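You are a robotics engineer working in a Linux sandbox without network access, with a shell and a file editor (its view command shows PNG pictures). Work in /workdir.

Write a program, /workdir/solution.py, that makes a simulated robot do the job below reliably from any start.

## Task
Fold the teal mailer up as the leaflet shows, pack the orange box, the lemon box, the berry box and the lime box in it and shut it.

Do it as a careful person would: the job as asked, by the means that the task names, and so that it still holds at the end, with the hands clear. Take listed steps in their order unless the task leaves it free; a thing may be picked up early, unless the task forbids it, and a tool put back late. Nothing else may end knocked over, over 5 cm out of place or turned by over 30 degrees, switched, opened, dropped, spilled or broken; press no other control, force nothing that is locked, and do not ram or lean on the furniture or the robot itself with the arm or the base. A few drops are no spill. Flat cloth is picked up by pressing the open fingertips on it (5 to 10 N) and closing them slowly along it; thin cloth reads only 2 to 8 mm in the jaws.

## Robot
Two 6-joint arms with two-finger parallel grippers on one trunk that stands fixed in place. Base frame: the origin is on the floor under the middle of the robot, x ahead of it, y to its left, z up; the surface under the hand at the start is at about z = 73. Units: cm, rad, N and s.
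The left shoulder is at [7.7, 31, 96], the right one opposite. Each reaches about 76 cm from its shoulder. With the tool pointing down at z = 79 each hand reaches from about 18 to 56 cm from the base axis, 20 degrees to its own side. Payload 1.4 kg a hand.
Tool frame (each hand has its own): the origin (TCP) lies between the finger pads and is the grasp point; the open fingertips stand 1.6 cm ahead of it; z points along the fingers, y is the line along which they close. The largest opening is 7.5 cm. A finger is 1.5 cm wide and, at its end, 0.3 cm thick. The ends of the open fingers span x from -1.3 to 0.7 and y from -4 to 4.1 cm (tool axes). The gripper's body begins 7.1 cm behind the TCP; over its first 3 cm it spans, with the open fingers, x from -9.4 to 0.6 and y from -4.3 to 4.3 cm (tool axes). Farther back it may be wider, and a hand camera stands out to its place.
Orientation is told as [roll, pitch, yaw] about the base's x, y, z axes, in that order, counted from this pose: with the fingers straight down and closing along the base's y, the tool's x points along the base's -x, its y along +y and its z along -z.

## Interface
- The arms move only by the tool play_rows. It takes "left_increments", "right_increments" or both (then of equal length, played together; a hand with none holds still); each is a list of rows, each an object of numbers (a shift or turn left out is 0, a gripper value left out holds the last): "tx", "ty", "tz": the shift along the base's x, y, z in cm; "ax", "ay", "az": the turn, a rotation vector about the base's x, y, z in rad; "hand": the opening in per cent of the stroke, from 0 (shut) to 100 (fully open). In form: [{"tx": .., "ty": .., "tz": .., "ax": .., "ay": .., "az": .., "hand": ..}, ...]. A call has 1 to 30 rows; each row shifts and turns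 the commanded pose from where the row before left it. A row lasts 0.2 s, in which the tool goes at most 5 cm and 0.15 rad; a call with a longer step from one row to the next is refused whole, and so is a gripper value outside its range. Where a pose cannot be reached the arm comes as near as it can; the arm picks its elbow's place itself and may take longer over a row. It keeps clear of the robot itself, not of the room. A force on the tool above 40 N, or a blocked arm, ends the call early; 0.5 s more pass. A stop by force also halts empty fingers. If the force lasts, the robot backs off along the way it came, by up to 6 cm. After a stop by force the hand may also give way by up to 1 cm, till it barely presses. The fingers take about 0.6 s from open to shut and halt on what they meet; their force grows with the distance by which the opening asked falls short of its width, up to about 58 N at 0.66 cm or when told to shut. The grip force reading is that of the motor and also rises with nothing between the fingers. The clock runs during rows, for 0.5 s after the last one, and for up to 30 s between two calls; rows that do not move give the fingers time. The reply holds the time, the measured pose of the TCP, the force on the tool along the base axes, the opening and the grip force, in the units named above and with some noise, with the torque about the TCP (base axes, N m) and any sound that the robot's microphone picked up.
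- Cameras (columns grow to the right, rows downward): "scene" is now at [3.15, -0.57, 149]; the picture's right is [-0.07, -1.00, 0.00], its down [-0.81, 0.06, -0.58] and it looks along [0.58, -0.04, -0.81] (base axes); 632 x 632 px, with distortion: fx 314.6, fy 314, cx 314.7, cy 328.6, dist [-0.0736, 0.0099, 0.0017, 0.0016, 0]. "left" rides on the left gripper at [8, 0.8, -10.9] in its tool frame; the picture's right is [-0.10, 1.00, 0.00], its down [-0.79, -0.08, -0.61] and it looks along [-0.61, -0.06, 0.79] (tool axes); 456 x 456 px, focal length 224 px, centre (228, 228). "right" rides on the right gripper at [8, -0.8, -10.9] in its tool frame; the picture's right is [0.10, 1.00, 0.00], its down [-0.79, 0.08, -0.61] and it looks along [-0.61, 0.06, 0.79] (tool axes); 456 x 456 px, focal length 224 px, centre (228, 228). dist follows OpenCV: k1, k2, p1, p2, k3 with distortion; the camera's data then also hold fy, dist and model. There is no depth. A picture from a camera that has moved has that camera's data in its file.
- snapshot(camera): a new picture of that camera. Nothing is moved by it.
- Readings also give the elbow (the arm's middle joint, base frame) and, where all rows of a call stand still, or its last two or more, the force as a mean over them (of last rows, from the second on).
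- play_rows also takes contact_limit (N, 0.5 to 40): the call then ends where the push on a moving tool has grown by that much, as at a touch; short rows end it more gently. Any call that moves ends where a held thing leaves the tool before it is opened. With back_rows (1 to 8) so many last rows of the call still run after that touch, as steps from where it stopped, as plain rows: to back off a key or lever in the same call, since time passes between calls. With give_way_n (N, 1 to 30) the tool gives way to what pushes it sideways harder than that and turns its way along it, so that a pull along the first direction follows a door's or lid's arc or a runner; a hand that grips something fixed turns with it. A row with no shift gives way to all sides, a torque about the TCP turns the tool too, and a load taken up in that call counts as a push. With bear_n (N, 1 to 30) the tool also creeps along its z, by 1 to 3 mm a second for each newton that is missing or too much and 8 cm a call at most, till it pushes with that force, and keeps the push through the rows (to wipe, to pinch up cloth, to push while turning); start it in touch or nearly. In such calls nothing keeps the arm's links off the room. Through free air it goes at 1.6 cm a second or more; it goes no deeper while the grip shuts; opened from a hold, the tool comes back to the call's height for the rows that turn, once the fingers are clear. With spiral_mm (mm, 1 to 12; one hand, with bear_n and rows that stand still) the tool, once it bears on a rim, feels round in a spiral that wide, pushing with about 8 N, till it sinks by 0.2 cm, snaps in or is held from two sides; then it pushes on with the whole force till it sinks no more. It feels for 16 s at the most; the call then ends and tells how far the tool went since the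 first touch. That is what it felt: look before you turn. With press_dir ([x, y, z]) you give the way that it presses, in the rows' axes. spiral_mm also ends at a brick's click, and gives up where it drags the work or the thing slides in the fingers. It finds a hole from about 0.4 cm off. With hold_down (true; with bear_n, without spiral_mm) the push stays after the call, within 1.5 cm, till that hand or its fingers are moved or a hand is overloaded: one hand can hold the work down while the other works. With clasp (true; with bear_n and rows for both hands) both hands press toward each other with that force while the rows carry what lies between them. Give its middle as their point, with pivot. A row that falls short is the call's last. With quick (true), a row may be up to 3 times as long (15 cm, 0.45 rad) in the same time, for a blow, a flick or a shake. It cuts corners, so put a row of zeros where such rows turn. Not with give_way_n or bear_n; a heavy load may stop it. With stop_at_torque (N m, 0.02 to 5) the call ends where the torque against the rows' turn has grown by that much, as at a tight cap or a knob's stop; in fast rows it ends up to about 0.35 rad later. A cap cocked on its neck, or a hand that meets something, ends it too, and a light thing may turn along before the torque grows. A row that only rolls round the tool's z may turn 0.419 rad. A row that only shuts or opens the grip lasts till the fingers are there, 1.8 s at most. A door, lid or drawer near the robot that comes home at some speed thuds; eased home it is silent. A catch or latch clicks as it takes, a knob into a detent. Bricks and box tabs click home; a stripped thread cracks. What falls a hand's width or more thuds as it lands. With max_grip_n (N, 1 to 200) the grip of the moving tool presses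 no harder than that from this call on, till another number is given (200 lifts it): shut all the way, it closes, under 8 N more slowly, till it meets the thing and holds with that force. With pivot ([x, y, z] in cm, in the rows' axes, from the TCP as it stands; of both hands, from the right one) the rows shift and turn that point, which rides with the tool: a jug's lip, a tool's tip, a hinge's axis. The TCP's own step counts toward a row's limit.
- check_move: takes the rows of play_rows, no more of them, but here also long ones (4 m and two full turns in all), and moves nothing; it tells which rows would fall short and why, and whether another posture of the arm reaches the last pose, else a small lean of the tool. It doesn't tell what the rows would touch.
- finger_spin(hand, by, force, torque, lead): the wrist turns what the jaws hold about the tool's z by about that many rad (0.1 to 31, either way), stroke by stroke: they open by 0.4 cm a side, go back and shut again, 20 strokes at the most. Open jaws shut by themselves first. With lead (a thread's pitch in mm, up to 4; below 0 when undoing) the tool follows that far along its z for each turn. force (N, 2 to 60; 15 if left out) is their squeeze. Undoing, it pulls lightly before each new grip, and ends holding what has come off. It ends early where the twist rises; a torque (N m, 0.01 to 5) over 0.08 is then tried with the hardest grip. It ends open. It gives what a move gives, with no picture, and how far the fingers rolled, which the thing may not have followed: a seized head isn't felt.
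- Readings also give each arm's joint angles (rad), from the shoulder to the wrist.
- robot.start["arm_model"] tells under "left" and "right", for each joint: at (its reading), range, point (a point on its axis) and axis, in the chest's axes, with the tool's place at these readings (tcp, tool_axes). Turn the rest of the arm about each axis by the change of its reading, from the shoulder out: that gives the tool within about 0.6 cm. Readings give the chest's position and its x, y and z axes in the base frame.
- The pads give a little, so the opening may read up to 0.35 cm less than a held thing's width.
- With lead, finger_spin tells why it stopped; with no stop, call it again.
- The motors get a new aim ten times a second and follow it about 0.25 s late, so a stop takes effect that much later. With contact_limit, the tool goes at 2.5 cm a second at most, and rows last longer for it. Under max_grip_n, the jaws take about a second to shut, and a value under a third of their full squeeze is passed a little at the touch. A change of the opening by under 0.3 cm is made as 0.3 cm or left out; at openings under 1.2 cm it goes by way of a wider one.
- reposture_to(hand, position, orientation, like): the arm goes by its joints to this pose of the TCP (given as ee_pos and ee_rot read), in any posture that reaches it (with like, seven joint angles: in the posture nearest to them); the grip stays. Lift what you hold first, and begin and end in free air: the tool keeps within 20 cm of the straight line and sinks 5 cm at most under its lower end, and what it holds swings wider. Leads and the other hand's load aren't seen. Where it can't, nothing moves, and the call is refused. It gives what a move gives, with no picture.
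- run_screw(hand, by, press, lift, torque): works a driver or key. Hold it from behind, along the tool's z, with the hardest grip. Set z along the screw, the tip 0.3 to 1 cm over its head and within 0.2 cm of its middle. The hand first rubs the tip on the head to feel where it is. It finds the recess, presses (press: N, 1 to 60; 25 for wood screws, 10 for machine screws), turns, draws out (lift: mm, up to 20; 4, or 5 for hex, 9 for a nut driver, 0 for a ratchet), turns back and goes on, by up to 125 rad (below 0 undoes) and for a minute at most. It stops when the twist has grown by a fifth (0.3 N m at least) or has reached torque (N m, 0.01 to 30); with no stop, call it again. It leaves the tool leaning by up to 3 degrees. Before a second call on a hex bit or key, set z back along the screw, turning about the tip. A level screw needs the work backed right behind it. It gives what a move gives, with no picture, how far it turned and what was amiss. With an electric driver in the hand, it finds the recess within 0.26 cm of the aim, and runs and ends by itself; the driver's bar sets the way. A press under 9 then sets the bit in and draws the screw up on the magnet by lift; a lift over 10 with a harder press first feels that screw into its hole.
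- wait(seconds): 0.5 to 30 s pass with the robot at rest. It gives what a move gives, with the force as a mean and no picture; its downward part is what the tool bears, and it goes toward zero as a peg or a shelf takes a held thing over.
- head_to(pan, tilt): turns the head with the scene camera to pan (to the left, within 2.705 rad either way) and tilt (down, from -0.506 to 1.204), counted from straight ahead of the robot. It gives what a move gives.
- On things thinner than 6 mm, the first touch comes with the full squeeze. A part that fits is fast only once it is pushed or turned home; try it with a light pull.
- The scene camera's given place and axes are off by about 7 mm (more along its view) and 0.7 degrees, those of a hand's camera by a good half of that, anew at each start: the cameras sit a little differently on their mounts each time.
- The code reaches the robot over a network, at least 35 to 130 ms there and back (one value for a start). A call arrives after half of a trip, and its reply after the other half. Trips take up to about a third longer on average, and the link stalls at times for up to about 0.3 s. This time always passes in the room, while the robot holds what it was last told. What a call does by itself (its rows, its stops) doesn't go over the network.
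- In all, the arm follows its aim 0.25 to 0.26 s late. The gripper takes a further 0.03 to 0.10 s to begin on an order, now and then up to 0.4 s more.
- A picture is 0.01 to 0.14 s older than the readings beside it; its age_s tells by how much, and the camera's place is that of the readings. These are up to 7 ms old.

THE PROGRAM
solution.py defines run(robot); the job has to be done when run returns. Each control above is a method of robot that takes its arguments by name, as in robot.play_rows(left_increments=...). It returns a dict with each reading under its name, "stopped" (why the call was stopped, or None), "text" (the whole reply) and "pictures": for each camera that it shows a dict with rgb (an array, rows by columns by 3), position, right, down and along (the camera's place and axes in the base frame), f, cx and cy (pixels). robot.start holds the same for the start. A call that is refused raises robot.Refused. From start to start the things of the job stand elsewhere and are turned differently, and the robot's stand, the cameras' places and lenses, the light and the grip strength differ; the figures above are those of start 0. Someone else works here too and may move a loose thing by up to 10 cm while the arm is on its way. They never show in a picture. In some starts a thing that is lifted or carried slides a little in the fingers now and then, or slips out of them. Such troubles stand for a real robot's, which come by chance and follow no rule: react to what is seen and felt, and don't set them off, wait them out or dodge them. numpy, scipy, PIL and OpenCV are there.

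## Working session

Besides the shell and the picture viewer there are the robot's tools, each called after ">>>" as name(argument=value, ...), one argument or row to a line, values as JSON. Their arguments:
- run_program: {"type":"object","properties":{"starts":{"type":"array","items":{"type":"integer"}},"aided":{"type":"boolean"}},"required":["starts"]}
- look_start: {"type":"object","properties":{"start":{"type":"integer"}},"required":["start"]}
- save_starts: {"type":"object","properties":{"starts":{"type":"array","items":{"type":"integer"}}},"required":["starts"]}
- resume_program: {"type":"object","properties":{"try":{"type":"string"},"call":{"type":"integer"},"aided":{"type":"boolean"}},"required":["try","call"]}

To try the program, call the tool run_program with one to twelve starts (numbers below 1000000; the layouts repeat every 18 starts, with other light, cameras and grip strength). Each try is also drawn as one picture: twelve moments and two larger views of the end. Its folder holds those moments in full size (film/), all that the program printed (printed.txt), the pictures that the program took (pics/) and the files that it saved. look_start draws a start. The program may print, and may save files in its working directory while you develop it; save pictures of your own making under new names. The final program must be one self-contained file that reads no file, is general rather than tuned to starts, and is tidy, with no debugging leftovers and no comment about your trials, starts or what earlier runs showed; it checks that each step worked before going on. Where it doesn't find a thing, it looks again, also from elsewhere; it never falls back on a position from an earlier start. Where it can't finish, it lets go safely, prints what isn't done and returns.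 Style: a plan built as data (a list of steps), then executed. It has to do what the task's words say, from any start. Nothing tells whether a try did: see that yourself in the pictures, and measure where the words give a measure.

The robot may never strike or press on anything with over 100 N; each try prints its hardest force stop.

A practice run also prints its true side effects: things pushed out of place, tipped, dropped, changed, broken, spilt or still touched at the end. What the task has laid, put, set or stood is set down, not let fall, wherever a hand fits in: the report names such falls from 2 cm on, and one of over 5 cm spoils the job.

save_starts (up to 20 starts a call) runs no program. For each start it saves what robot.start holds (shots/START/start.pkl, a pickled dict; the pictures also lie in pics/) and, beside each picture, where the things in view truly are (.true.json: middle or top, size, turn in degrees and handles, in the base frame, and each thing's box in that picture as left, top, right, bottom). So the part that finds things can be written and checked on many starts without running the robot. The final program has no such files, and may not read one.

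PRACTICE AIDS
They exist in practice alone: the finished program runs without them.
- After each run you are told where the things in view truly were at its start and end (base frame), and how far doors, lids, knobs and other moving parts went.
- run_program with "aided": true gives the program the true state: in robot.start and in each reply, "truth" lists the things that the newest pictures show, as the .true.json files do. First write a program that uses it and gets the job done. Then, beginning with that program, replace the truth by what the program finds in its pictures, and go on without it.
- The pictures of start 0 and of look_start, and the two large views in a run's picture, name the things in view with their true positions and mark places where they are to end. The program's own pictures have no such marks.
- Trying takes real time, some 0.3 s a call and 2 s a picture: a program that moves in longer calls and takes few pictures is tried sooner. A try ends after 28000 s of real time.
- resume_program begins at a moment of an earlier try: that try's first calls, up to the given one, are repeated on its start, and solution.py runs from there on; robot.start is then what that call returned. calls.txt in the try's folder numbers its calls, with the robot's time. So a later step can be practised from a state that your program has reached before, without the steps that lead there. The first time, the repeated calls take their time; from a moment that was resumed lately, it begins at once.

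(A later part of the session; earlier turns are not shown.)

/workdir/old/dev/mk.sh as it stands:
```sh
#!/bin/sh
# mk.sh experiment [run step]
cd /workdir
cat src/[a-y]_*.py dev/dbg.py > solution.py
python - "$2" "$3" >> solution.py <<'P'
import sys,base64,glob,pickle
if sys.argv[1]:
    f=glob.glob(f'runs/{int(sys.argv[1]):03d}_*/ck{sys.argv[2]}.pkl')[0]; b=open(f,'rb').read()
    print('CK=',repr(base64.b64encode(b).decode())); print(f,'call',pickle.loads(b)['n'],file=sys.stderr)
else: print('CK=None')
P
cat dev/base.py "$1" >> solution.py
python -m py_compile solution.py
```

```bash
cd /workdir; wc -l src/*; cat src/e_job.py
```

```text
  194 src/a_geom.py
  162 src/b_vision.py
  138 src/b_wstate.py
  134 src/b_xboxes.py
  311 src/c_robot.py
   53 src/d_cal.py
   74 src/d_watch.py
  455 src/e_job.py
  175 src/f_pack.py
  127 src/g_plan.py
 1823 total


# ---------------------------------------------------------------- poses at the mailer

OTHER = {"left": "right", "right": "left"}
EAR_STANDS = 74                         # least angle of an ear that a side can be rolled over
FOLLOW = 0.8                            # share of the fingers' way that a blank dragged by them goes
GAP = 7.8                               # between the open fingertips

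# Where a hand holds the card down: spot (u, v), stance, opening, force.
ON_FLOOR_FRONT = ((6, -2), (0, 38, 5, 90), 0, 15)
ON_FLOOR_BACK = ((6, 1.5), (0, 35, 12, 90), 0, 15)
ON_FLOOR_INSIDE = ((3.3, 0), (-90, 34, 16, 180), 0, 14)
ON_SIDE_FLAP = ((17.3, 0), (0, 38, 0, 90), STROKE, 22)

# Ways of a fingertip along a panel's outer face: crease angle, u, v, clearance, stance.
UNDER_LID = [(0, 8.6, 14.5, 0, -90, 0, 55, 180), (8, 7.8, 14.5, 0.3, -90, 0, 57, 180), (20, 6.5, 14.5, 0.9, -90, 0, 60, 180),
             (50, 5.5, 14, 1.0, -90, -5, 60, 180), (78, 5.3, 13.5, 0.4, -90, -8, 57, 180), (95, 5.3, 13, 0.3, -90, -5, 53, 180)]
BEHIND_BACK = [(62, 5, 11, 1.2, -90, -14, 60, 180), (90, 5, 11, 0.4, -90, -5, 55, 180),
               (105, 5, 11, 0.3, -90, -3, 51, 180), (125, 5, 11, 0.2, -90, 0, 45, 180), (151, 5, 11, 0.1, -90, 10, 35, 180)]
BEHIND_FRONT = [(15, 5, -8.8, 1.05, 0, 40, 31, 90), (35, 5, -8.6, 0.65, 0, 40, 35, 90), (55, 5, -8.5, 0.15, 0, 38, 36, 90),
                (95, 5, -8.4, 0.1, 0, 35, 25, 90), (130, 5, -8.4, 0.1, 0, 35, 18, 90), (159, 5, -8.6, 0.1, 0, 35, 15, 90)]
BEHIND_EAR = {
    "back": [(-22, 11.6, 5.8, 0.5, 187, -31, 8, -90), (0, 11.6, 5.8, 0.4, 187, -31, 8, -90),
             (25, 11.6, 6.15, 0.4, 187, -31, -8, -90), (60, 11.4, 6.4, 0.3, 187, -29, -27, -90),
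             (90, 11.3, 6.35, 0.3, 187, -27, -31, -90), (138, 11.3, 6.3, 0.4, 187, -24, -31, -90)],
    "front": [(-22, 11.6, -5.8, 0.5, 187, -24, 22, 90), (0, 11.6, -5.8, 0.4, 187, -24, 22, 90),
              (25, 11.5, -6.15, 0.4, 187, -24, 18, 90), (60, 11.2, -6.3, 0.3, 187, -24, 10, 90),
              (90, 10.9, -6.1, 0.3, 187, -24, 5, 90), (143, 10.9, -6.0, 0.4, 187, -24, 0, 90)]}
BEHIND_WALL = {"front": [(angle, 6, -8.6, 0.3, 0, 35, 20, 90) for angle in (55, 94)],
               "back": [(angle, 5.5, 8.9, 0.3, -90, -5, 55, 180) for angle in (55, 94)]}

# Rolling a side over: outer wall's angle, inner wall's angle to it, way along the inner wall, clearance,
# pitch, lean, and room between the second finger and the outer wall (jaws shut where it is below 0).
ROLL = [(3, 22, 1.9, 0.5, 0, 50, -9), (20, 32, 2.1, 0.35, 0, 50, -9), (50, 42, 2.6, 0.25, 8, 54, -9),
        (78, 55, 3.0, 0.15, 22, 52, -9), (81, 58, 3.05, 0.14, 24, 49, 0.6), (93, 72, 3.3, 0.1, 34, 36, 0.6),
        (92, 95, 3.3, 0.1, 38, 18, 0.1), (90, 125, 3.5, 0.1, 38, 3, 0), (90, 150, 3.9, 0.05, 38, 0, 0),
        (90, 162, 3.9, 0, 38, 0, 0)]
ROUND_OUTER = [(0, 12, -1, 0.6, -90, 10, 55, 180), (45, 12, -1, 0.2, -90, 22, 50, 180), (70, 12.2, -1, 0.1, -90, 30, 40, 180),
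               (90, 12.3, -1, 0.1, -90, 36, 28, 180)]

# Leading the tuck flap in: lid's angle, flap's angle, way along the flap, least opening, force.
TUCK_IN = [(54, 116, 3.3, 4, 1.8), (54, 124, 3.1, 0, 1.9), (58, 122, 3.1, 0, 1.7), (63, 119, 3.1, 0, 1.7),
           (67, 116, 3.1, 0, 1.7), (71, 112, 3.1, 0, 1.7), (73, 109, 3.1, 0, 1.7)]


def stays(angle):
    """The angle that a crease springs back to from this one."""
    return 0.6 * (angle - 15)


def outside(mailer, side, panel, u, v, clear):
    """A point off a panel's outer face and the direction into that face, as the hand on that side sees them."""
    rot, shift = mailer.frames()[panel]
    mirror = np.array([SIDES[side], 1, 1])
    point = mailer.local(rot @ (np.array([u, v, -clear]) * mirror) + shift)
    return point * mirror, rot[:, 2] @ mailer.axes * mirror


def arc(mailer, side, panel, keys, first, last, stiffness=0.0, gap=0):
    """Poses of a fingertip that follows a panel from one crease angle to another.

    It leans on the panel as hard as a crease of that stiffness (N cm per degree) pushes back.
    """
    keys, poses, (_, crease, axis, _) = np.array(keys, float), [], PANELS[panel]
    for angle in np.linspace(first, last, 2 + int(abs(last - first) / 5)):
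        u, v, clear, *stance = (np.interp(angle, keys[:, 0], column) for column in keys.T[1:])
        point, inward = outside(mailer.but({panel: angle}), side, panel, u, v, clear)
        point[2] = max(point[2], 0.3)
        lever = np.linalg.norm(np.cross([SIDES[side] * u, v, 0] - crease, axis))
        push = stiffness * max(angle - max(mailer[panel], stays(angle)), 0) / lever
        poses.append(Stance(mailer, side, *stance).at(point, push * inward, abs(gap), 0.8, -gap / 2))
    return poses


def roll_pose(mailer, side, outer, fold, along, clear, pitch, lean, room):
    """One finger on the inner side wall; the other one, once the jaws are open, outside the outer wall."""
    folded = mailer.but({f"{side} outer": outer, f"{side} rim": fold / 2, f"{side} inner": fold / 2})
    point, inward = outside(folded, side, f"{side} inner", 13.76 + along, -1.0, clear)
    point[2] = max(point[2], 0.3)
    gap = 0 if room < 0 else (SIDE_U + 0.1 + room - point[0]) / np.cos(np.radians(lean))
    return Stance(mailer, side, -90, pitch, lean, 180).at(point, inward * min(0.9, 0.3 + outer / 120), gap, 0.7, -gap / 2)


def half_rolled(mailer, side):
    return mailer[f"{side} rim"] + mailer[f"{side} inner"] > 65


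def flap_grip(mailer, side, panel, opening=0, pitch=45):
    """The jaws on both faces of a wing, or of the tuck flap."""
    upright = mailer.but({"back": 90, "lid": 0, panel: 0})
    u, height, pitch = (4.8, 16.66, 41) if panel == "tuck" else (LID_U + 2.1, 10.6, pitch)
    pose = Stance(upright, side, 0, pitch).at([u, HALF_V, height])
    (rot0, shift0), (rot, shift) = upright.frames()[panel], mailer.frames()[panel]
    return Pose(rot @ rot0.T @ (pose.tip - shift0) + shift, rot @ rot0.T @ pose.axes, opening=opening)


def straddle(mailer, side, panel, spot, stance, clear=0.1, least=0.0, force=0.0):
    """One finger at a spot on the outer face of a wing or the tuck flap, the other one on the lid."""
    stance = Stance(mailer, side, *stance)
    if panel != "tuck":
        stance.corner = -stance.corner
    point, inward = outside(mailer, side, panel, *spot, clear)
    rot, shift = mailer.frames()["lid"]
    gap = ((shift - stance.origin - stance.frame @ point) @ rot[:, 2] - 0.1) / (stance.across @ rot[:, 2])
    gap = max(gap, least)
    return stance.at(point, force * inward, gap, 0.7, -gap / 2)


def over_wing(mailer, side, wing, lid, clear=0.15, least=0.0):
    folded, stance = mailer.but({f"{side} wing": wing, "lid": lid}), (20, 42, np.clip(lid + 10, 10, 52), 90)
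    return straddle(folded, side, f"{side} wing", (LID_U + 2.7, 17.2 - lid / 60), stance, clear, least)


def over_tuck(mailer, lid, tuck, along, least, force, clear=0.1):
    folded = mailer.but({"lid": lid, "tuck": tuck})
    return straddle(folded, "right", "tuck", (1.5, 19.47 + along), (0, 45, 32, 90), clear, least, force)


def on_lid(mailer, lid, u, force=0.0):
    point, inward = outside(mailer.but({"lid": lid}), "left", "lid", u, 17.4, 0.15)
    return Stance(mailer, "left", 0, 51).at(point, force * inward, 0, 0.6)


def on_side_wall(mailer, side, opening=0):
    return Stance(mailer, side, -90, 43).at([EAR_U, -1.8, 3.4], opening=opening)


def beside(mailer, side, clear, height=0, force=0):
    """Both fingertips against the outside of a side wall."""
    return Stance(mailer, side, 0, 54).at([SIDE_U + 0.7 + clear, -0.8, 1.8 + height], (-force, 0, 0), 5.5, 0.8 + height / 4)


def box_grip(bottom, axes, pitch, height=0.8):
    """The jaws across a box with this middle of its underside and these axes, the camera toward its x."""
    hand = axes @ tool_axes(0, pitch)
    return Pose(bottom + axes @ [0.4, 0, height] - 0.55 * np.clip(pitch / 10, -1, 1) * hand[:, 0], hand)


# ---------------------------------------------------------------- folding

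class Folder(Watcher):
    """Slides the mailer about and folds its creases."""

    def approach(self, paths, **options):
        """Swing hands to the first poses of their paths, see that the mailer is still there, and go on."""
        self.rig.move_both({side: [path[0].swung()] for side, path in paths.items()}, **options)
        if not self.touching:
            self.confirm()
        self.touching |= set(paths)
        self.rig.move_both({side: path[1:] for side, path in paths.items()})
        self.rig.settle(*paths)

    def withdraw(self, *sides, opening=None):
        """Ease off, back the hands out along their fingers and take them to their lookouts."""
        goals = {side: self.rig.arms[side].goal for side in sides}
        self.rig.move_both({side: [goal.shifted(0, opening=opening)] * (3 if opening else 1)
                            + [goal.shifted(0.4 * UP), goal.shifted(0.4 * UP).backed(8)] for side, goal in goals.items()})
        self.touching -= set(sides)
        self.look_out(*sides)

    @contextmanager
    def holding(self, side, spot, stance, opening, force):
        """Keep the card down with one hand."""
        stance, spot = Stance(self.mailer, side, *stance), np.r_[spot, 0.15]
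        self.approach({side: [stance.at(spot, opening=opening).backed(8), stance.at(spot + UP)]})
        self.rig.move(side, stance.at(spot, -2 * UP, pace=0.4), stance.at(spot, -force * UP))
        yield
        self.withdraw(side)

    def stroke(self, goal, spots):
        """Press fingertips on these spots of the card and slide it toward a goal; it follows only in part."""
        mailer, ways = self.mailer, {}
        centre, swing = mailer.place(CENTRE), wrap(goal["yaw"] - mailer["yaw"])
        for side, spot in spots.items():
            way = [centre + t * (goal.place(CENTRE) - centre) + about(UP, t * swing) @ (mailer.place(spot) - centre)
                   for t in np.linspace(0, 1 / FOLLOW, 7)]
            axes = self.rig.arms[side].easy_axes(way) if mailer["back"] < 10 else Stance(mailer, side, 0, 38).axes
            ways[side] = [Pose(point - (0.55 * axes[:, 0] if axes[2, 0] < -0.1 else 0), axes, opening=0) for point in way]
        self.approach({side: [way[0].shifted(7 * UP, opening=0), way[0].shifted(UP)] for side, way in ways.items()})
        self.rig.move_together({side: (
            [way[0].shifted(0, -2 * UP, pace=0.4), way[0].shifted(0, -8 * UP)],
            [b.shifted(0, -8 * UP + 3.5 * unit(b.tip - a.tip), pace=1.0) for a, b in zip(way, way[1:])],
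            [way[-1].shifted(0, -8 * UP), way[-1], way[-1].shifted(7 * UP)]) for side, way in ways.items()})
        self.touching.clear()

    def slide(self, place):
        """Take the mailer one stroke nearer to one of its working places."""
        mailer, final = self.mailer, self.table.places[place]
        if len(self.latched) == 2:
            goal, steps = final, [final["x"] - mailer["x"], final["y"] - mailer["y"], wrap(final["yaw"] - mailer["yaw"])]
            self.approach({side: [beside(mailer, side, 4, 5), beside(mailer, side, 1.2)] for side in SIDES})
            self.rig.move_together({side: (
                [beside(mailer, side, 0), beside(mailer, side, 0, force=4)],
                [beside(mailer.moved(PLACE, np.multiply(steps, share)), side, 0, force=4) for share in (0.3, 0.6, 1, 1)],
                [beside(final, side, 1), beside(final, side, 4, 5)]) for side in SIDES})
            self.touching.clear()
        elif self.latched:
            self.approach({"right": [on_side_wall(mailer, "right", 3.5).backed(7), on_side_wall(mailer, "right", 3.5)]})
            self.rig.move("right", *[on_side_wall(mailer, "right")] * 6, max_grip_n=15)
            self.rig.move("right", on_side_wall(final, "right").shifted(0, pace=0.7))
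            self.rig.settle("right")
            self.withdraw("right", opening=3)
            goal = final
        else:
            goal = next_stop(mailer, final)
            swing, shift = wrap(goal["yaw"] - mailer["yaw"]), goal.place(CENTRE) - mailer.place(CENTRE)
            if mailer["back"] > 10:
                spots = {side: np.array([16.8 * sign, 0, 0.15]) for side, sign in SIDES.items()}
            elif np.linalg.norm(shift) > 4:
                side = "left" if (mailer.place(CENTRE) + shift / 2)[1] > 0 else "right"
                near = mailer.local([34, -6 * SIDES[side], TABLE_Z] - shift) - CENTRE
                spots = {side: CENTRE + near * [1, 1, 0] * min(1, 5 / np.linalg.norm(near))}
            else:
                across = about(UP, -90 - mailer["yaw"] - swing / FOLLOW / 2)[:, 0]
                spots = {side: CENTRE + min(11, on_card(sign * across) - 1.5) * sign * across for side, sign in SIDES.items()}
            self.stroke(goal, spots)
        return {key: goal[key] for key in PLACE}

    def lift_edge(self, sides, panel, crease, way, length, least=8, target=45):
        """Raise a flat panel's edge: one finger stands on the card, the other one carries the edge round it.

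        crease is the point (u, v) of the crease to work at, way the direction (degrees) from there to the edge.
        """
        rig, first = self.rig, np.clip(self.mailer[panel], 0, 15)
        out, gap, press = about(UP, way)[:, 0], GAP - 0.8, 14
        behind = gap - length * np.cos(np.radians(first))
        anchor, rate = np.r_[crease, 0.1] - behind * out, length / (length + behind)

        def pose(roll, gap, force, share=0.0, opening=None, lift=0.0, pace=2.0):
            """The hand rolled about the standing finger; the other one takes a share of the force."""
            along = np.cos(np.radians(roll - 1.2)) * out + np.sin(np.radians(roll - 1.2)) * UP
            dip = max(pitch, np.interp(roll, (5, 25), (0, 28)))
            stance = Stance(self.mailer, "right", 0 if way % 180 else -90, dip, roll - 1.2, way)
            return stance.at(anchor + lift * UP + share * gap * along, -force * UP, opening, pace, out.sum() * gap * (share - 0.5))

        for pitch, side in itertools.product(range(least, 40, 4), sides):
            arm = rig.arms[side]
            if arm.reaches((pose(roll, GAP, 0, lift=lift) for roll in (0, 10, 20, 30) for lift in (0, 6)), 0.25):
                break
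        self.rest(OTHER[side])
        self.approach({side: [pose(0, GAP, 0, opening=STROKE, lift=6), pose(0, GAP, 0, lift=0.7)]}, max_grip_n=9)
        rig.move(side, pose(0, GAP, 2, 0.5, pace=0.3), pose(0, GAP, press / 2, 0.3), pose(0, GAP, press, 0.3))
        rig.move(side, *[pose(0, gap, press, 0.3, gap - 2.8)] * 7)
        for angles in np.array_split(np.arange(first + 3, target + 1, 3.0), 3):
            path = []
            for angle in angles:
                roll = rate * (angle - first)
                gap = behind * np.cos(np.radians(roll)) + length * np.cos(np.radians(angle - roll))
                path.append(pose(roll, gap, min(press + roll, 21), 0, gap - 2.8))
            rig.move(side, *path, holding=True)
            if arm.opening < gap - 2.2:
                break
        else:
            rig.wait(4)
        roll = min(roll, rate * max(stays(target) - first, 0))
        rig.move(side, pose(roll, gap, press), pose(roll, GAP, 6, 0, STROKE), pose(roll, GAP, 3), pose(roll, GAP, 0, lift=0.5),
                 pose(roll, GAP, 0, lift=4), pose(0, GAP, 0, lift=6))
        self.touching.clear()

    def sweep(self, side, panel, keys, stiffness, dwell, entry, mailer=None, gap=0):
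        """Push a panel past its place, let the crease set, and ease it back; entry lists offsets to come in by."""
        mailer, frame = mailer or self.mailer, Stance(self.mailer, side).frame
        top = keys[-1][0]
        way = arc(mailer, side, panel, keys, max(keys[0][0], mailer[panel] - 20), top, stiffness, gap)
        self.approach({side: [way[0].shifted(frame @ offset, opening=gap) for offset in entry]})
        self.rig.move(side, *way)
        self.rig.wait(dwell)
        same_spot = [(key[0], *keys[-1][1:3], *key[3:]) for key in keys]
        way = arc(mailer, side, panel, same_spot, top, max(keys[0][0], stays(top) - 8), 0, gap)
        self.rig.move(side, *way, *(way[-1].shifted(frame @ offset) for offset in entry[::-1]))

    def raise_back(self):
        """Slip a finger in under the raised wing and bring up the back wall by the lid."""
        rig, mailer, stance = self.rig, self.mailer, Stance(self.mailer, "right", -90, 0, 55, 180)
        with self.holding("left", *ON_FLOOR_FRONT):
            self.approach({"right": [stance.at([14.5, 14.5, 6], opening=0), stance.at([13.5, 14.5, 1])]})
            rig.move("right", stance.at([13.5, 14.5, 0.25], -UP, pace=0.4), stance.at([11, 14.5, 0.25], -UP, pace=0.6),
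                     *arc(mailer, "right", "back", UNDER_LID, 0, 95, 0.15))
            rig.wait(2)
            rig.move("right", *arc(mailer, "right", "back", UNDER_LID, 95, 40))
        with self.holding("left", *ON_SIDE_FLAP):
            rig.move("right", *arc(mailer, "right", "back", UNDER_LID[:-1] + BEHIND_BACK[2:], 40, 151, 0.15))
            rig.wait(10)
            way = arc(mailer, "right", "back", BEHIND_BACK, 151, 73)
            rig.move("right", *way, way[-1].shifted(mailer.axes @ [9, 0, 2]))
            self.look_out("right")

    def crease_back(self):
        with self.holding("left", *ON_SIDE_FLAP):
            self.sweep("right", "back", BEHIND_BACK, 0.15, 10, [(8.8, -0.3, 0.3), (4, 0.2, 0.2)])
            self.look_out("right")

    def crease_front(self):
        with self.holding("left", *ON_FLOOR_BACK):
            self.sweep("right", "front", BEHIND_FRONT, 0.15, 10, [(0, -1.4, 6), (0, -1.7, 0)], gap=4)
            self.look_out("right")

    def crease_ears(self, side):
        with self.holding(OTHER[side], *ON_FLOOR_INSIDE):
            for wall, keys in BEHIND_EAR.items():
                ear = f"{side} {wall} ear"
                if self.mailer[ear] < EAR_STANDS:
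                    self.sweep(side, ear, keys, 0.045, 7, [(5.5, 0, 6.5), (2.5, 0, 1.5)], self.mailer.but({wall: 84}))
            self.look_out(side)

    def right_walls(self):
        """Push the front and back wall upright again where they lean outward."""
        with self.holding("left", *ON_SIDE_FLAP):
            for wall, entry in (("back", [(9.5, 0, 3), (4, 0, 1)]), ("front", [(3, -2, 5), (0, 0, 1)])):
                self.sweep("right", wall, BEHIND_WALL[wall], 0.15, 3, entry)
                self.look_out("right")

    def take_flaps(self, flaps, **options):
        """Shut the jaws lightly on wings or the tuck flap."""
        grips = {side: flap_grip(self.mailer, side, panel, 4, **options) for side, panel in flaps.items()}
        self.approach({side: [grip.backed(6), grip] for side, grip in grips.items()})
        self.rig.move_both({side: [grip.shifted(0, opening=0)] * 6 for side, grip in grips.items()}, max_grip_n=8)

    def flatten_wing(self):
        """Bend the raised wing back level with the lid, out of the side wall's way."""
        grips = [flap_grip(self.mailer.but({"right wing": angle, "back": back}), "right", "right wing", pitch=40)
                 for angle, back in ((0, 85), (-20, 88), (0, 86))]
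        with self.holding("left", *ON_SIDE_FLAP):
            self.take_flaps({"right": "right wing"}, pitch=40)
            self.rig.move("right", *grips[:2])
            self.rig.wait(4)
            self.rig.move("right", grips[2])
            self.withdraw("right", opening=3)

    def latch_side(self, side):
        """Roll a side wall up and over the ears, squeeze it flat and press its tabs into the floor."""
        rig, mailer = self.rig, self.mailer
        low, keys = Stance(mailer, side, -90, 0, 50, 180), ROLL
        with self.holding(OTHER[side], *ON_FLOOR_INSIDE):
            if half_rolled(mailer, side):
                way, keys = arc(mailer, side, f"{side} outer", ROUND_OUTER, mailer[f"{side} outer"] - 15, 90, 0.1, -7), ROLL[6:]
                self.approach({side: [way[0].shifted(6 * UP + 2 * low.frame[:, 0], opening=7), way[0]]}, max_grip_n=10)
                rig.move(side, *way, roll_pose(mailer, side, *keys[0]))
            else:
                self.approach({side: [low.at([21.5, -1, 6], opening=0), low.at([20.5, -1, 1])]}, max_grip_n=10)
                rig.move(side, low.at([20, -1, 0.3], -0.5 * UP, pace=0.4), low.at([17, -1, 0.3], -0.5 * UP, pace=0.6))
            for first, last in zip(keys, keys[1:]):
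                between = [last] if first[-1] < 0 <= last[-1] else np.linspace(first, last, 6)[1:]
                rig.move(side, *(roll_pose(mailer, side, *key) for key in between))
            _, v, height = mailer.local(rig.arms[side].pose.tip)
            squeeze = Pose(mailer.place([EAR_U * SIDES[side], v, height]), rig.arms[side].goal.axes)
            clicks = rig.clicks
            for grip, down in ((7, 17), (9, 21), (9, 21)):
                if rig.clicks == clicks:
                    rig.move(side, *[squeeze.shifted(0.6 * UP, opening=1.6)] * 3)
                    rig.move(side, *[squeeze.shifted(0.6 * UP, opening=0)] * 7, max_grip_n=grip)
                    rig.move(side, squeeze.shifted(0, -down * UP, pace=0.15), *[squeeze.shifted(0, -down * UP)] * 4)
            rig.move(side, *[squeeze.shifted(-UP, opening=2.5)] * 3, squeeze, squeeze.backed(7))
        self.touching.clear()

    def crease_wing(self, side):
        """Fold a wing in, first by its faces, then squeezed toward the lid, which the other hand holds by its wing."""
        rig, mailer, other = self.rig, self.mailer, OTHER[side]
        wing, lid = f"{side} wing", mailer["lid"]
        angle, aside = mailer[wing], mailer.axes[:, 0] * 5 * SIDES[side] + UP
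        self.take_flaps({hand: f"{hand} wing" for hand in (other, side)[:1 + (angle < 45)]})
        if angle < 45:
            rig.move(side, *(flap_grip(mailer.but({wing: angle}), side, wing) for angle in (*np.linspace(angle, 108, 8)[1:], 85, 60)))
            self.withdraw(side, opening=3)
            angle = 58
        first, last = (over_wing(mailer, side, angle, lid, 0.9, 4) for angle in (angle, 78))
        self.approach({side: [first.shifted(aside, opening=first.opening), first]})
        way = [over_wing(mailer, side, angle, lid, 0.1, 3.2 * (angle < 95)) for angle in np.linspace(angle, 144, 12)]
        rig.move(side, *way, max_grip_n=8)
        rig.wait(6)
        rig.move(side, *way[:5:-2], last, last.shifted(aside))
        self.look_out(side)
        self.withdraw(other, opening=3)

    def crease_tuck(self):
        rig, mailer = self.rig, self.mailer

        def grips(first, last):
            return [flap_grip(mailer.but({"lid": lid, "tuck": tuck}), "right", "tuck") for lid, tuck in np.linspace(first, last, 10)]

        self.approach({"left": [on_side_wall(mailer, "left", 3).backed(6), on_side_wall(mailer, "left", 3)]})
        rig.move("left", *[on_side_wall(mailer, "left")] * 6, max_grip_n=15)
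        self.take_flaps({"right": "tuck"})
        rig.move("right", *grips((mailer["lid"], mailer["tuck"]), (-42, 114)))
        rig.wait(8)
        rig.move("right", *grips((-42, 114), (-2, 60))[::3])
        self.withdraw("right", opening=3)
        self.withdraw("left", opening=3)

    def lower_lid(self):
        """Squeeze the wings in, bring the lid down till they are inside, and press it on so that it stays half shut."""
        rig, mailer, lid = self.rig, self.mailer, self.mailer["lid"]
        aside = {side: mailer.axes[:, 0] * 5 * sign for side, sign in SIDES.items()}
        first = {side: over_wing(mailer, side, mailer[f"{side} wing"], lid, 0.9, 3.8) for side in SIDES}
        self.approach({side: [pose.shifted(aside[side] + UP, opening=pose.opening), pose] for side, pose in first.items()})
        rig.move_both({side: [over_wing(mailer, side, wing, lid, 0.1, 3.3) for wing in np.linspace(mailer[f"{side} wing"], 98, 4)]
                       for side in SIDES})
        rig.move_both({side: [over_wing(mailer, side, 98, angle) for angle in np.linspace(lid, 53, 9)[1:]] for side in SIDES})
        away = {side: over_wing(mailer, side, 88, 50, 0.5, 3.5) for side in SIDES}
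        leave = {side: [pose, pose.shifted(aside[side] + 3 * UP), pose.shifted(aside[side] + 9 * UP)] for side, pose in away.items()}
        rig.move("left", *leave["left"])
        rig.move("left", on_lid(mailer, 50, 5).shifted(4 * UP, opening=0), on_lid(mailer, 45, 5), on_lid(mailer, 54, 5, 1))
        rig.move("right", *leave["right"])
        self.look_out("right")
        rig.move("left", on_lid(mailer, 62, 5, 1), on_lid(mailer, 69, 5, 1))
        rig.wait(3)
        rig.move("left", *(on_lid(mailer, angle, 5) for angle in (60, 48, 38)))
        self.withdraw("left")

    def tuck_in(self):
        """With one hand behind the mailer, bend the tuck flap back and lead it down behind the front wall."""
        rig, mailer = self.rig, self.mailer
        lid, tuck, stop = mailer["lid"], mailer["tuck"], Stance(mailer, "left", 22, 54)
        behind = [stop.at([10, 7.5, 9], opening=0), stop.at([4, 7, 3.6]), stop.at([-0.7, 6.5, 3.4])]
        self.approach({"left": behind})
        rig.move("left", stop.at([-0.7, 5.3, 3.4], pace=0.5))
        first = over_tuck(mailer, lid, tuck, 3.6, 5.5, 0, 0.6)
        self.approach({"right": [first.shifted(mailer.axes @ [5, 0, 6], opening=first.opening), first.shifted(3 * UP), first]})
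        keys = [*np.linspace((lid, tuck + 5, 3.6, 5.2, 0.5), (54, 108, 3.5, 4.8, 1.6), 6), *TUCK_IN]
        extra = rig.follow("right", [over_tuck(mailer, *key) for key in keys])
        pose = over_tuck(mailer, 73, 100, 2.6, 0, 0)
        rig.move("right", pose.shifted(0, extra * UP, pose.opening), pose.shifted(0, extra * UP, pose.opening + 1.5))
        self.withdraw("right")
        rig.move("left", *behind[::-1])
        self.touching.clear()

    def press_lid(self):
        mailer = self.mailer
        first = on_lid(mailer, mailer["lid"] - 8, 0)
        self.approach({"left": [first.shifted(6 * UP, opening=0), first]})
        self.rig.move("left", *(on_lid(mailer, max(lid, mailer["lid"]), 0, force) for lid, force in ((76, 1), (83, 2), (90, 4), (90, 6))))
        self.rig.wait(5)
        self.rig.move("left", on_lid(mailer, 90, 0), on_lid(mailer, 90, 0).shifted(7 * UP))
        self.touching.clear()


def on_card(direction):
    """How far the flat blank reaches from its middle in a direction."""
    outlines = [outline[:, :2].astype(np.float32) for *_, outline in PANELS.values()]
    for reach in np.arange(5, 14, 0.5):
        point = tuple((CENTRE + reach * direction)[:2])
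        if max(cv2.pointPolygonTest(outline, point, True) for outline in outlines) < -0.4:
            break
    return reach


def next_stop(mailer, final):
    """Where one stroke is to take the blank: toward its place first, then round."""
    swing, shift = np.clip(wrap(final["yaw"] - mailer["yaw"]), -35, 35), final.place(CENTRE) - mailer.place(CENTRE)
    if np.linalg.norm(shift) > 4 and mailer["back"] < 10:
        swing, shift = 0, shift * min(1, 10 / np.linalg.norm(shift))
    turned = mailer.but({"yaw": mailer["yaw"] + swing})
    x, y, _ = turned.origin + mailer.place(CENTRE) + shift - turned.place(CENTRE)
    return turned.but({"x": x, "y": y})
```

```bash
cd /workdir; cat src/g_plan.py; cat dev/mk.sh; ls dev
```

```text
# ---------------------------------------------------------------- the plan

class Job(Packer):
    def let_go(self):
        """Set down what is carried, open the jaws and take the hands away."""
        rig = self.rig
        if self.carrying and rig.arms[self.carrying].opening > 1:
            rig.lower(self.carrying)
        sides = [side for side, arm in rig.arms.items() if side in self.touching or arm.pose.tip[2] < TABLE_Z + 12]
        if sides:
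            rig.free(sides)
        for side in SIDES:
            rig.aim_anew(side)
        self.touching.clear()
        self.carrying = None

    def look_again(self, expected):
        if expected is not None:
            self.see(expected)

    def look_at_all(self, expected):
        self.find_boxes()


Step = namedtuple("Step", "title action done expected needs tries", defaults=({}, (), 4))


def at_least(limits, ease):
    """A test that creases stand at these angles or beyond; it asks a little less after each further try."""
    return lambda job, tried: all(job.mailer[name] >= low - ease * max(tried - 1, 0) for name, low in limits.items())


def survey(count):
    return Step("survey the table", (Job.survey,), lambda job, _: len(job.sightings) >= count, None)


def slide(place, slack=1.3):
    return Step("slide the mailer to its place", (Job.slide, place),
                lambda job, tried: offset(job.mailer, job.table.places[place]) < slack + tried / 10, {}, (CLEAR,), 14)


def fold(title, action, limits, expected, needs=(), tries=4, ease=2):
    return Step(title, action, at_least(limits, ease), expected, needs, tries)


CLEAR = Step("move the boxes aside", (Job.park,), lambda job, _: not job.in_the_way(), "boxes", (), 8)
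WALLS = Step("set the walls upright", (Job.right_walls,), lambda job, tried: job.latched or tried, {"front": 86, "back": 84})


def ears(side):
    names = [f"{side} {wall} ear" for wall in ("front", "back")]
    return fold(f"fold the {side} ears in", (Job.crease_ears, side), dict.fromkeys(names, EAR_STANDS),
                {name: 88 for name in names} | {"front": 85, "back": 85}, (slide("upright"),))


def side_wall(side):
    inner, rim, outer = (f"{side} {part}" for part in ("inner", "rim", "outer"))
    lift = Step(f"lift the {side} side's edge", (Job.lift_edge, [side], inner, (13.5 * SIDES[side], -0.3), 90 - 90 * SIDES[side], 5.08, 32, 39),
                lambda job, _: job.mailer[inner] + job.mailer[rim] + 2 * job.mailer[outer] > 11, {inner: 8, rim: 8}, (), 8)
    return Step(f"roll the {side} side over and latch it", (Job.latch_side, side),
                lambda job, _: side in job.latched,
                {outer: 90, rim: 90, inner: 90}, (slide("upright"), lift, WALLS))


PLAN = [
    survey(1),
    slide("first"),
    survey(2),
    CLEAR,
    fold("lift the front wall's edge", (Job.lift_edge, ["right"], "front", (3, -HALF_V), -90, 5.0),
         {"front": 15}, {"front": 18}, (slide("first", 2),), 10, 0.5),
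    fold("lift the right wing's edge", (Job.lift_edge, ["right", "left"], "right wing", (LID_U, 15.8), 0, 4.12),
         {"right wing": 15}, {"right wing": 18}, (slide("flat", 2),), 10, 0.5),
    fold("raise the back wall", (Job.raise_back,), {"back": 52}, {"back": 85, "lid": 0, "right wing": 18}),
    fold("crease the back wall", (Job.crease_back,), {"back": 81}, {"back": 85, "lid": 0}),
    slide("upright"),
    fold("crease the front wall", (Job.crease_front,), {"front": 82}, {"front": 85}, (slide("upright"),)),
    ears("right"),
    ears("left"),
    Step("flatten the right wing", (Job.flatten_wing,), lambda job, _: job.mailer["right wing"] < 11, {"right wing": 3, "back": 84},
         (slide("upright"),)),
    side_wall("right"),
    side_wall("left"),
    *(Step(f"pack the {name} box", (Job.pack, name), lambda job, _, name=name: name in job.packed, "all",
           (slide("upright"), CLEAR)) for name in BOXES),
    *(fold(f"fold the {side} wing in", (Job.crease_wing, side), {f"{side} wing": 75}, {f"{side} wing": 83, "lid": 0},
           (slide("upright"),)) for side in SIDES),
    fold("crease the tuck flap", (Job.crease_tuck,), {"tuck": 52}, {"tuck": 63, "lid": -5}, (slide("upright"),)),
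    fold("lower the lid", (Job.lower_lid,), {"lid": 40}, {"lid": 50, "left wing": 88, "right wing": 88}, (slide("upright"),)),
    fold("lead the tuck flap in", (Job.tuck_in,), {"lid": 62, "tuck": 85}, {"lid": 66, "tuck": 103}),
    fold("press the lid shut", (Job.press_lid,), {"lid": 87}, {"lid": 91, "tuck": 88}),
]


def carry_out(job, step):
    """Do a step, and what it needs, until it is seen to be done."""
    for attempt in itertools.count():
        if step.done(job, attempt):
            return
        if attempt == step.tries:
            raise Trouble(f"could not {step.title}")
        for need in step.needs:
            carry_out(job, need)
        action, *arguments = step.action
        more = {}
        try:
            more = action(job, *arguments) or {}
        except (Trouble, job.rig.robot.Refused) as trouble:
            print(f"{step.title}: {trouble}")
            job.let_go()
        if step.expected == "all" or isinstance(step.expected, dict):
            job.see(step.expected | more if isinstance(step.expected, dict) else {})
        if step.expected in ("all", "boxes"):
            job.find_boxes()


def run(robot):
    job = Job(robot)
    for number, step in enumerate(PLAN):
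        try:
            carry_out(job, step)
        except (Trouble, robot.Refused) as trouble:
            print(f"Stopped: {trouble}. Not done: {'; '.join(step.title for step in PLAN[number:])}.")
            break
    job.rest(*SIDES)
#!/bin/sh
# mk.sh CHEAT STOP [run_dir_prefix step] ; extra code in dev/extra.py if EXTRA is set
cd /workdir
cat src/[a-y]_*.py dev/rec.py dev/harness.py > solution.py
[ -n "$EXTRA" ] && cat $EXTRA >> solution.py
python3 - "$@" >> solution.py <<'P'
import sys,base64,glob,pickle,zlib
a=sys.argv; print('CHEAT=',a[1]); print('STOP=',a[2])
if len(a)>3:
    f=glob.glob(f'runs/{a[3]}/ck{a[4]}.pkl')[0]; b=open(f,'rb').read()
    print('CK=',repr(base64.b64encode(b).decode())); print(f,'call',pickle.loads(zlib.decompress(b))['n'],file=sys.stderr)
else: print('CK=None')
P
python3 -m py_compile solution.py
an2.py
base.py
cal0.py
crop.py
dbg.py
dims.py
dry.py
e1.py
e2.py
e3.py
e4.py
e5.py
e6.py
e7.py
ed.py
film.py
fit0.py
geo.py
harness.py
job.py
k.py
lab.py
layouts.py
lib0.py
mk.sh
off.py
park.py
peek.py
peek2.py
rec.py
show.py
sum.py
t_find.py
util.py
x1.py
x10.py
x2.py
x3.py
x4.py
x5.py
x6.py
x7.py
x8.py
x9.py
```

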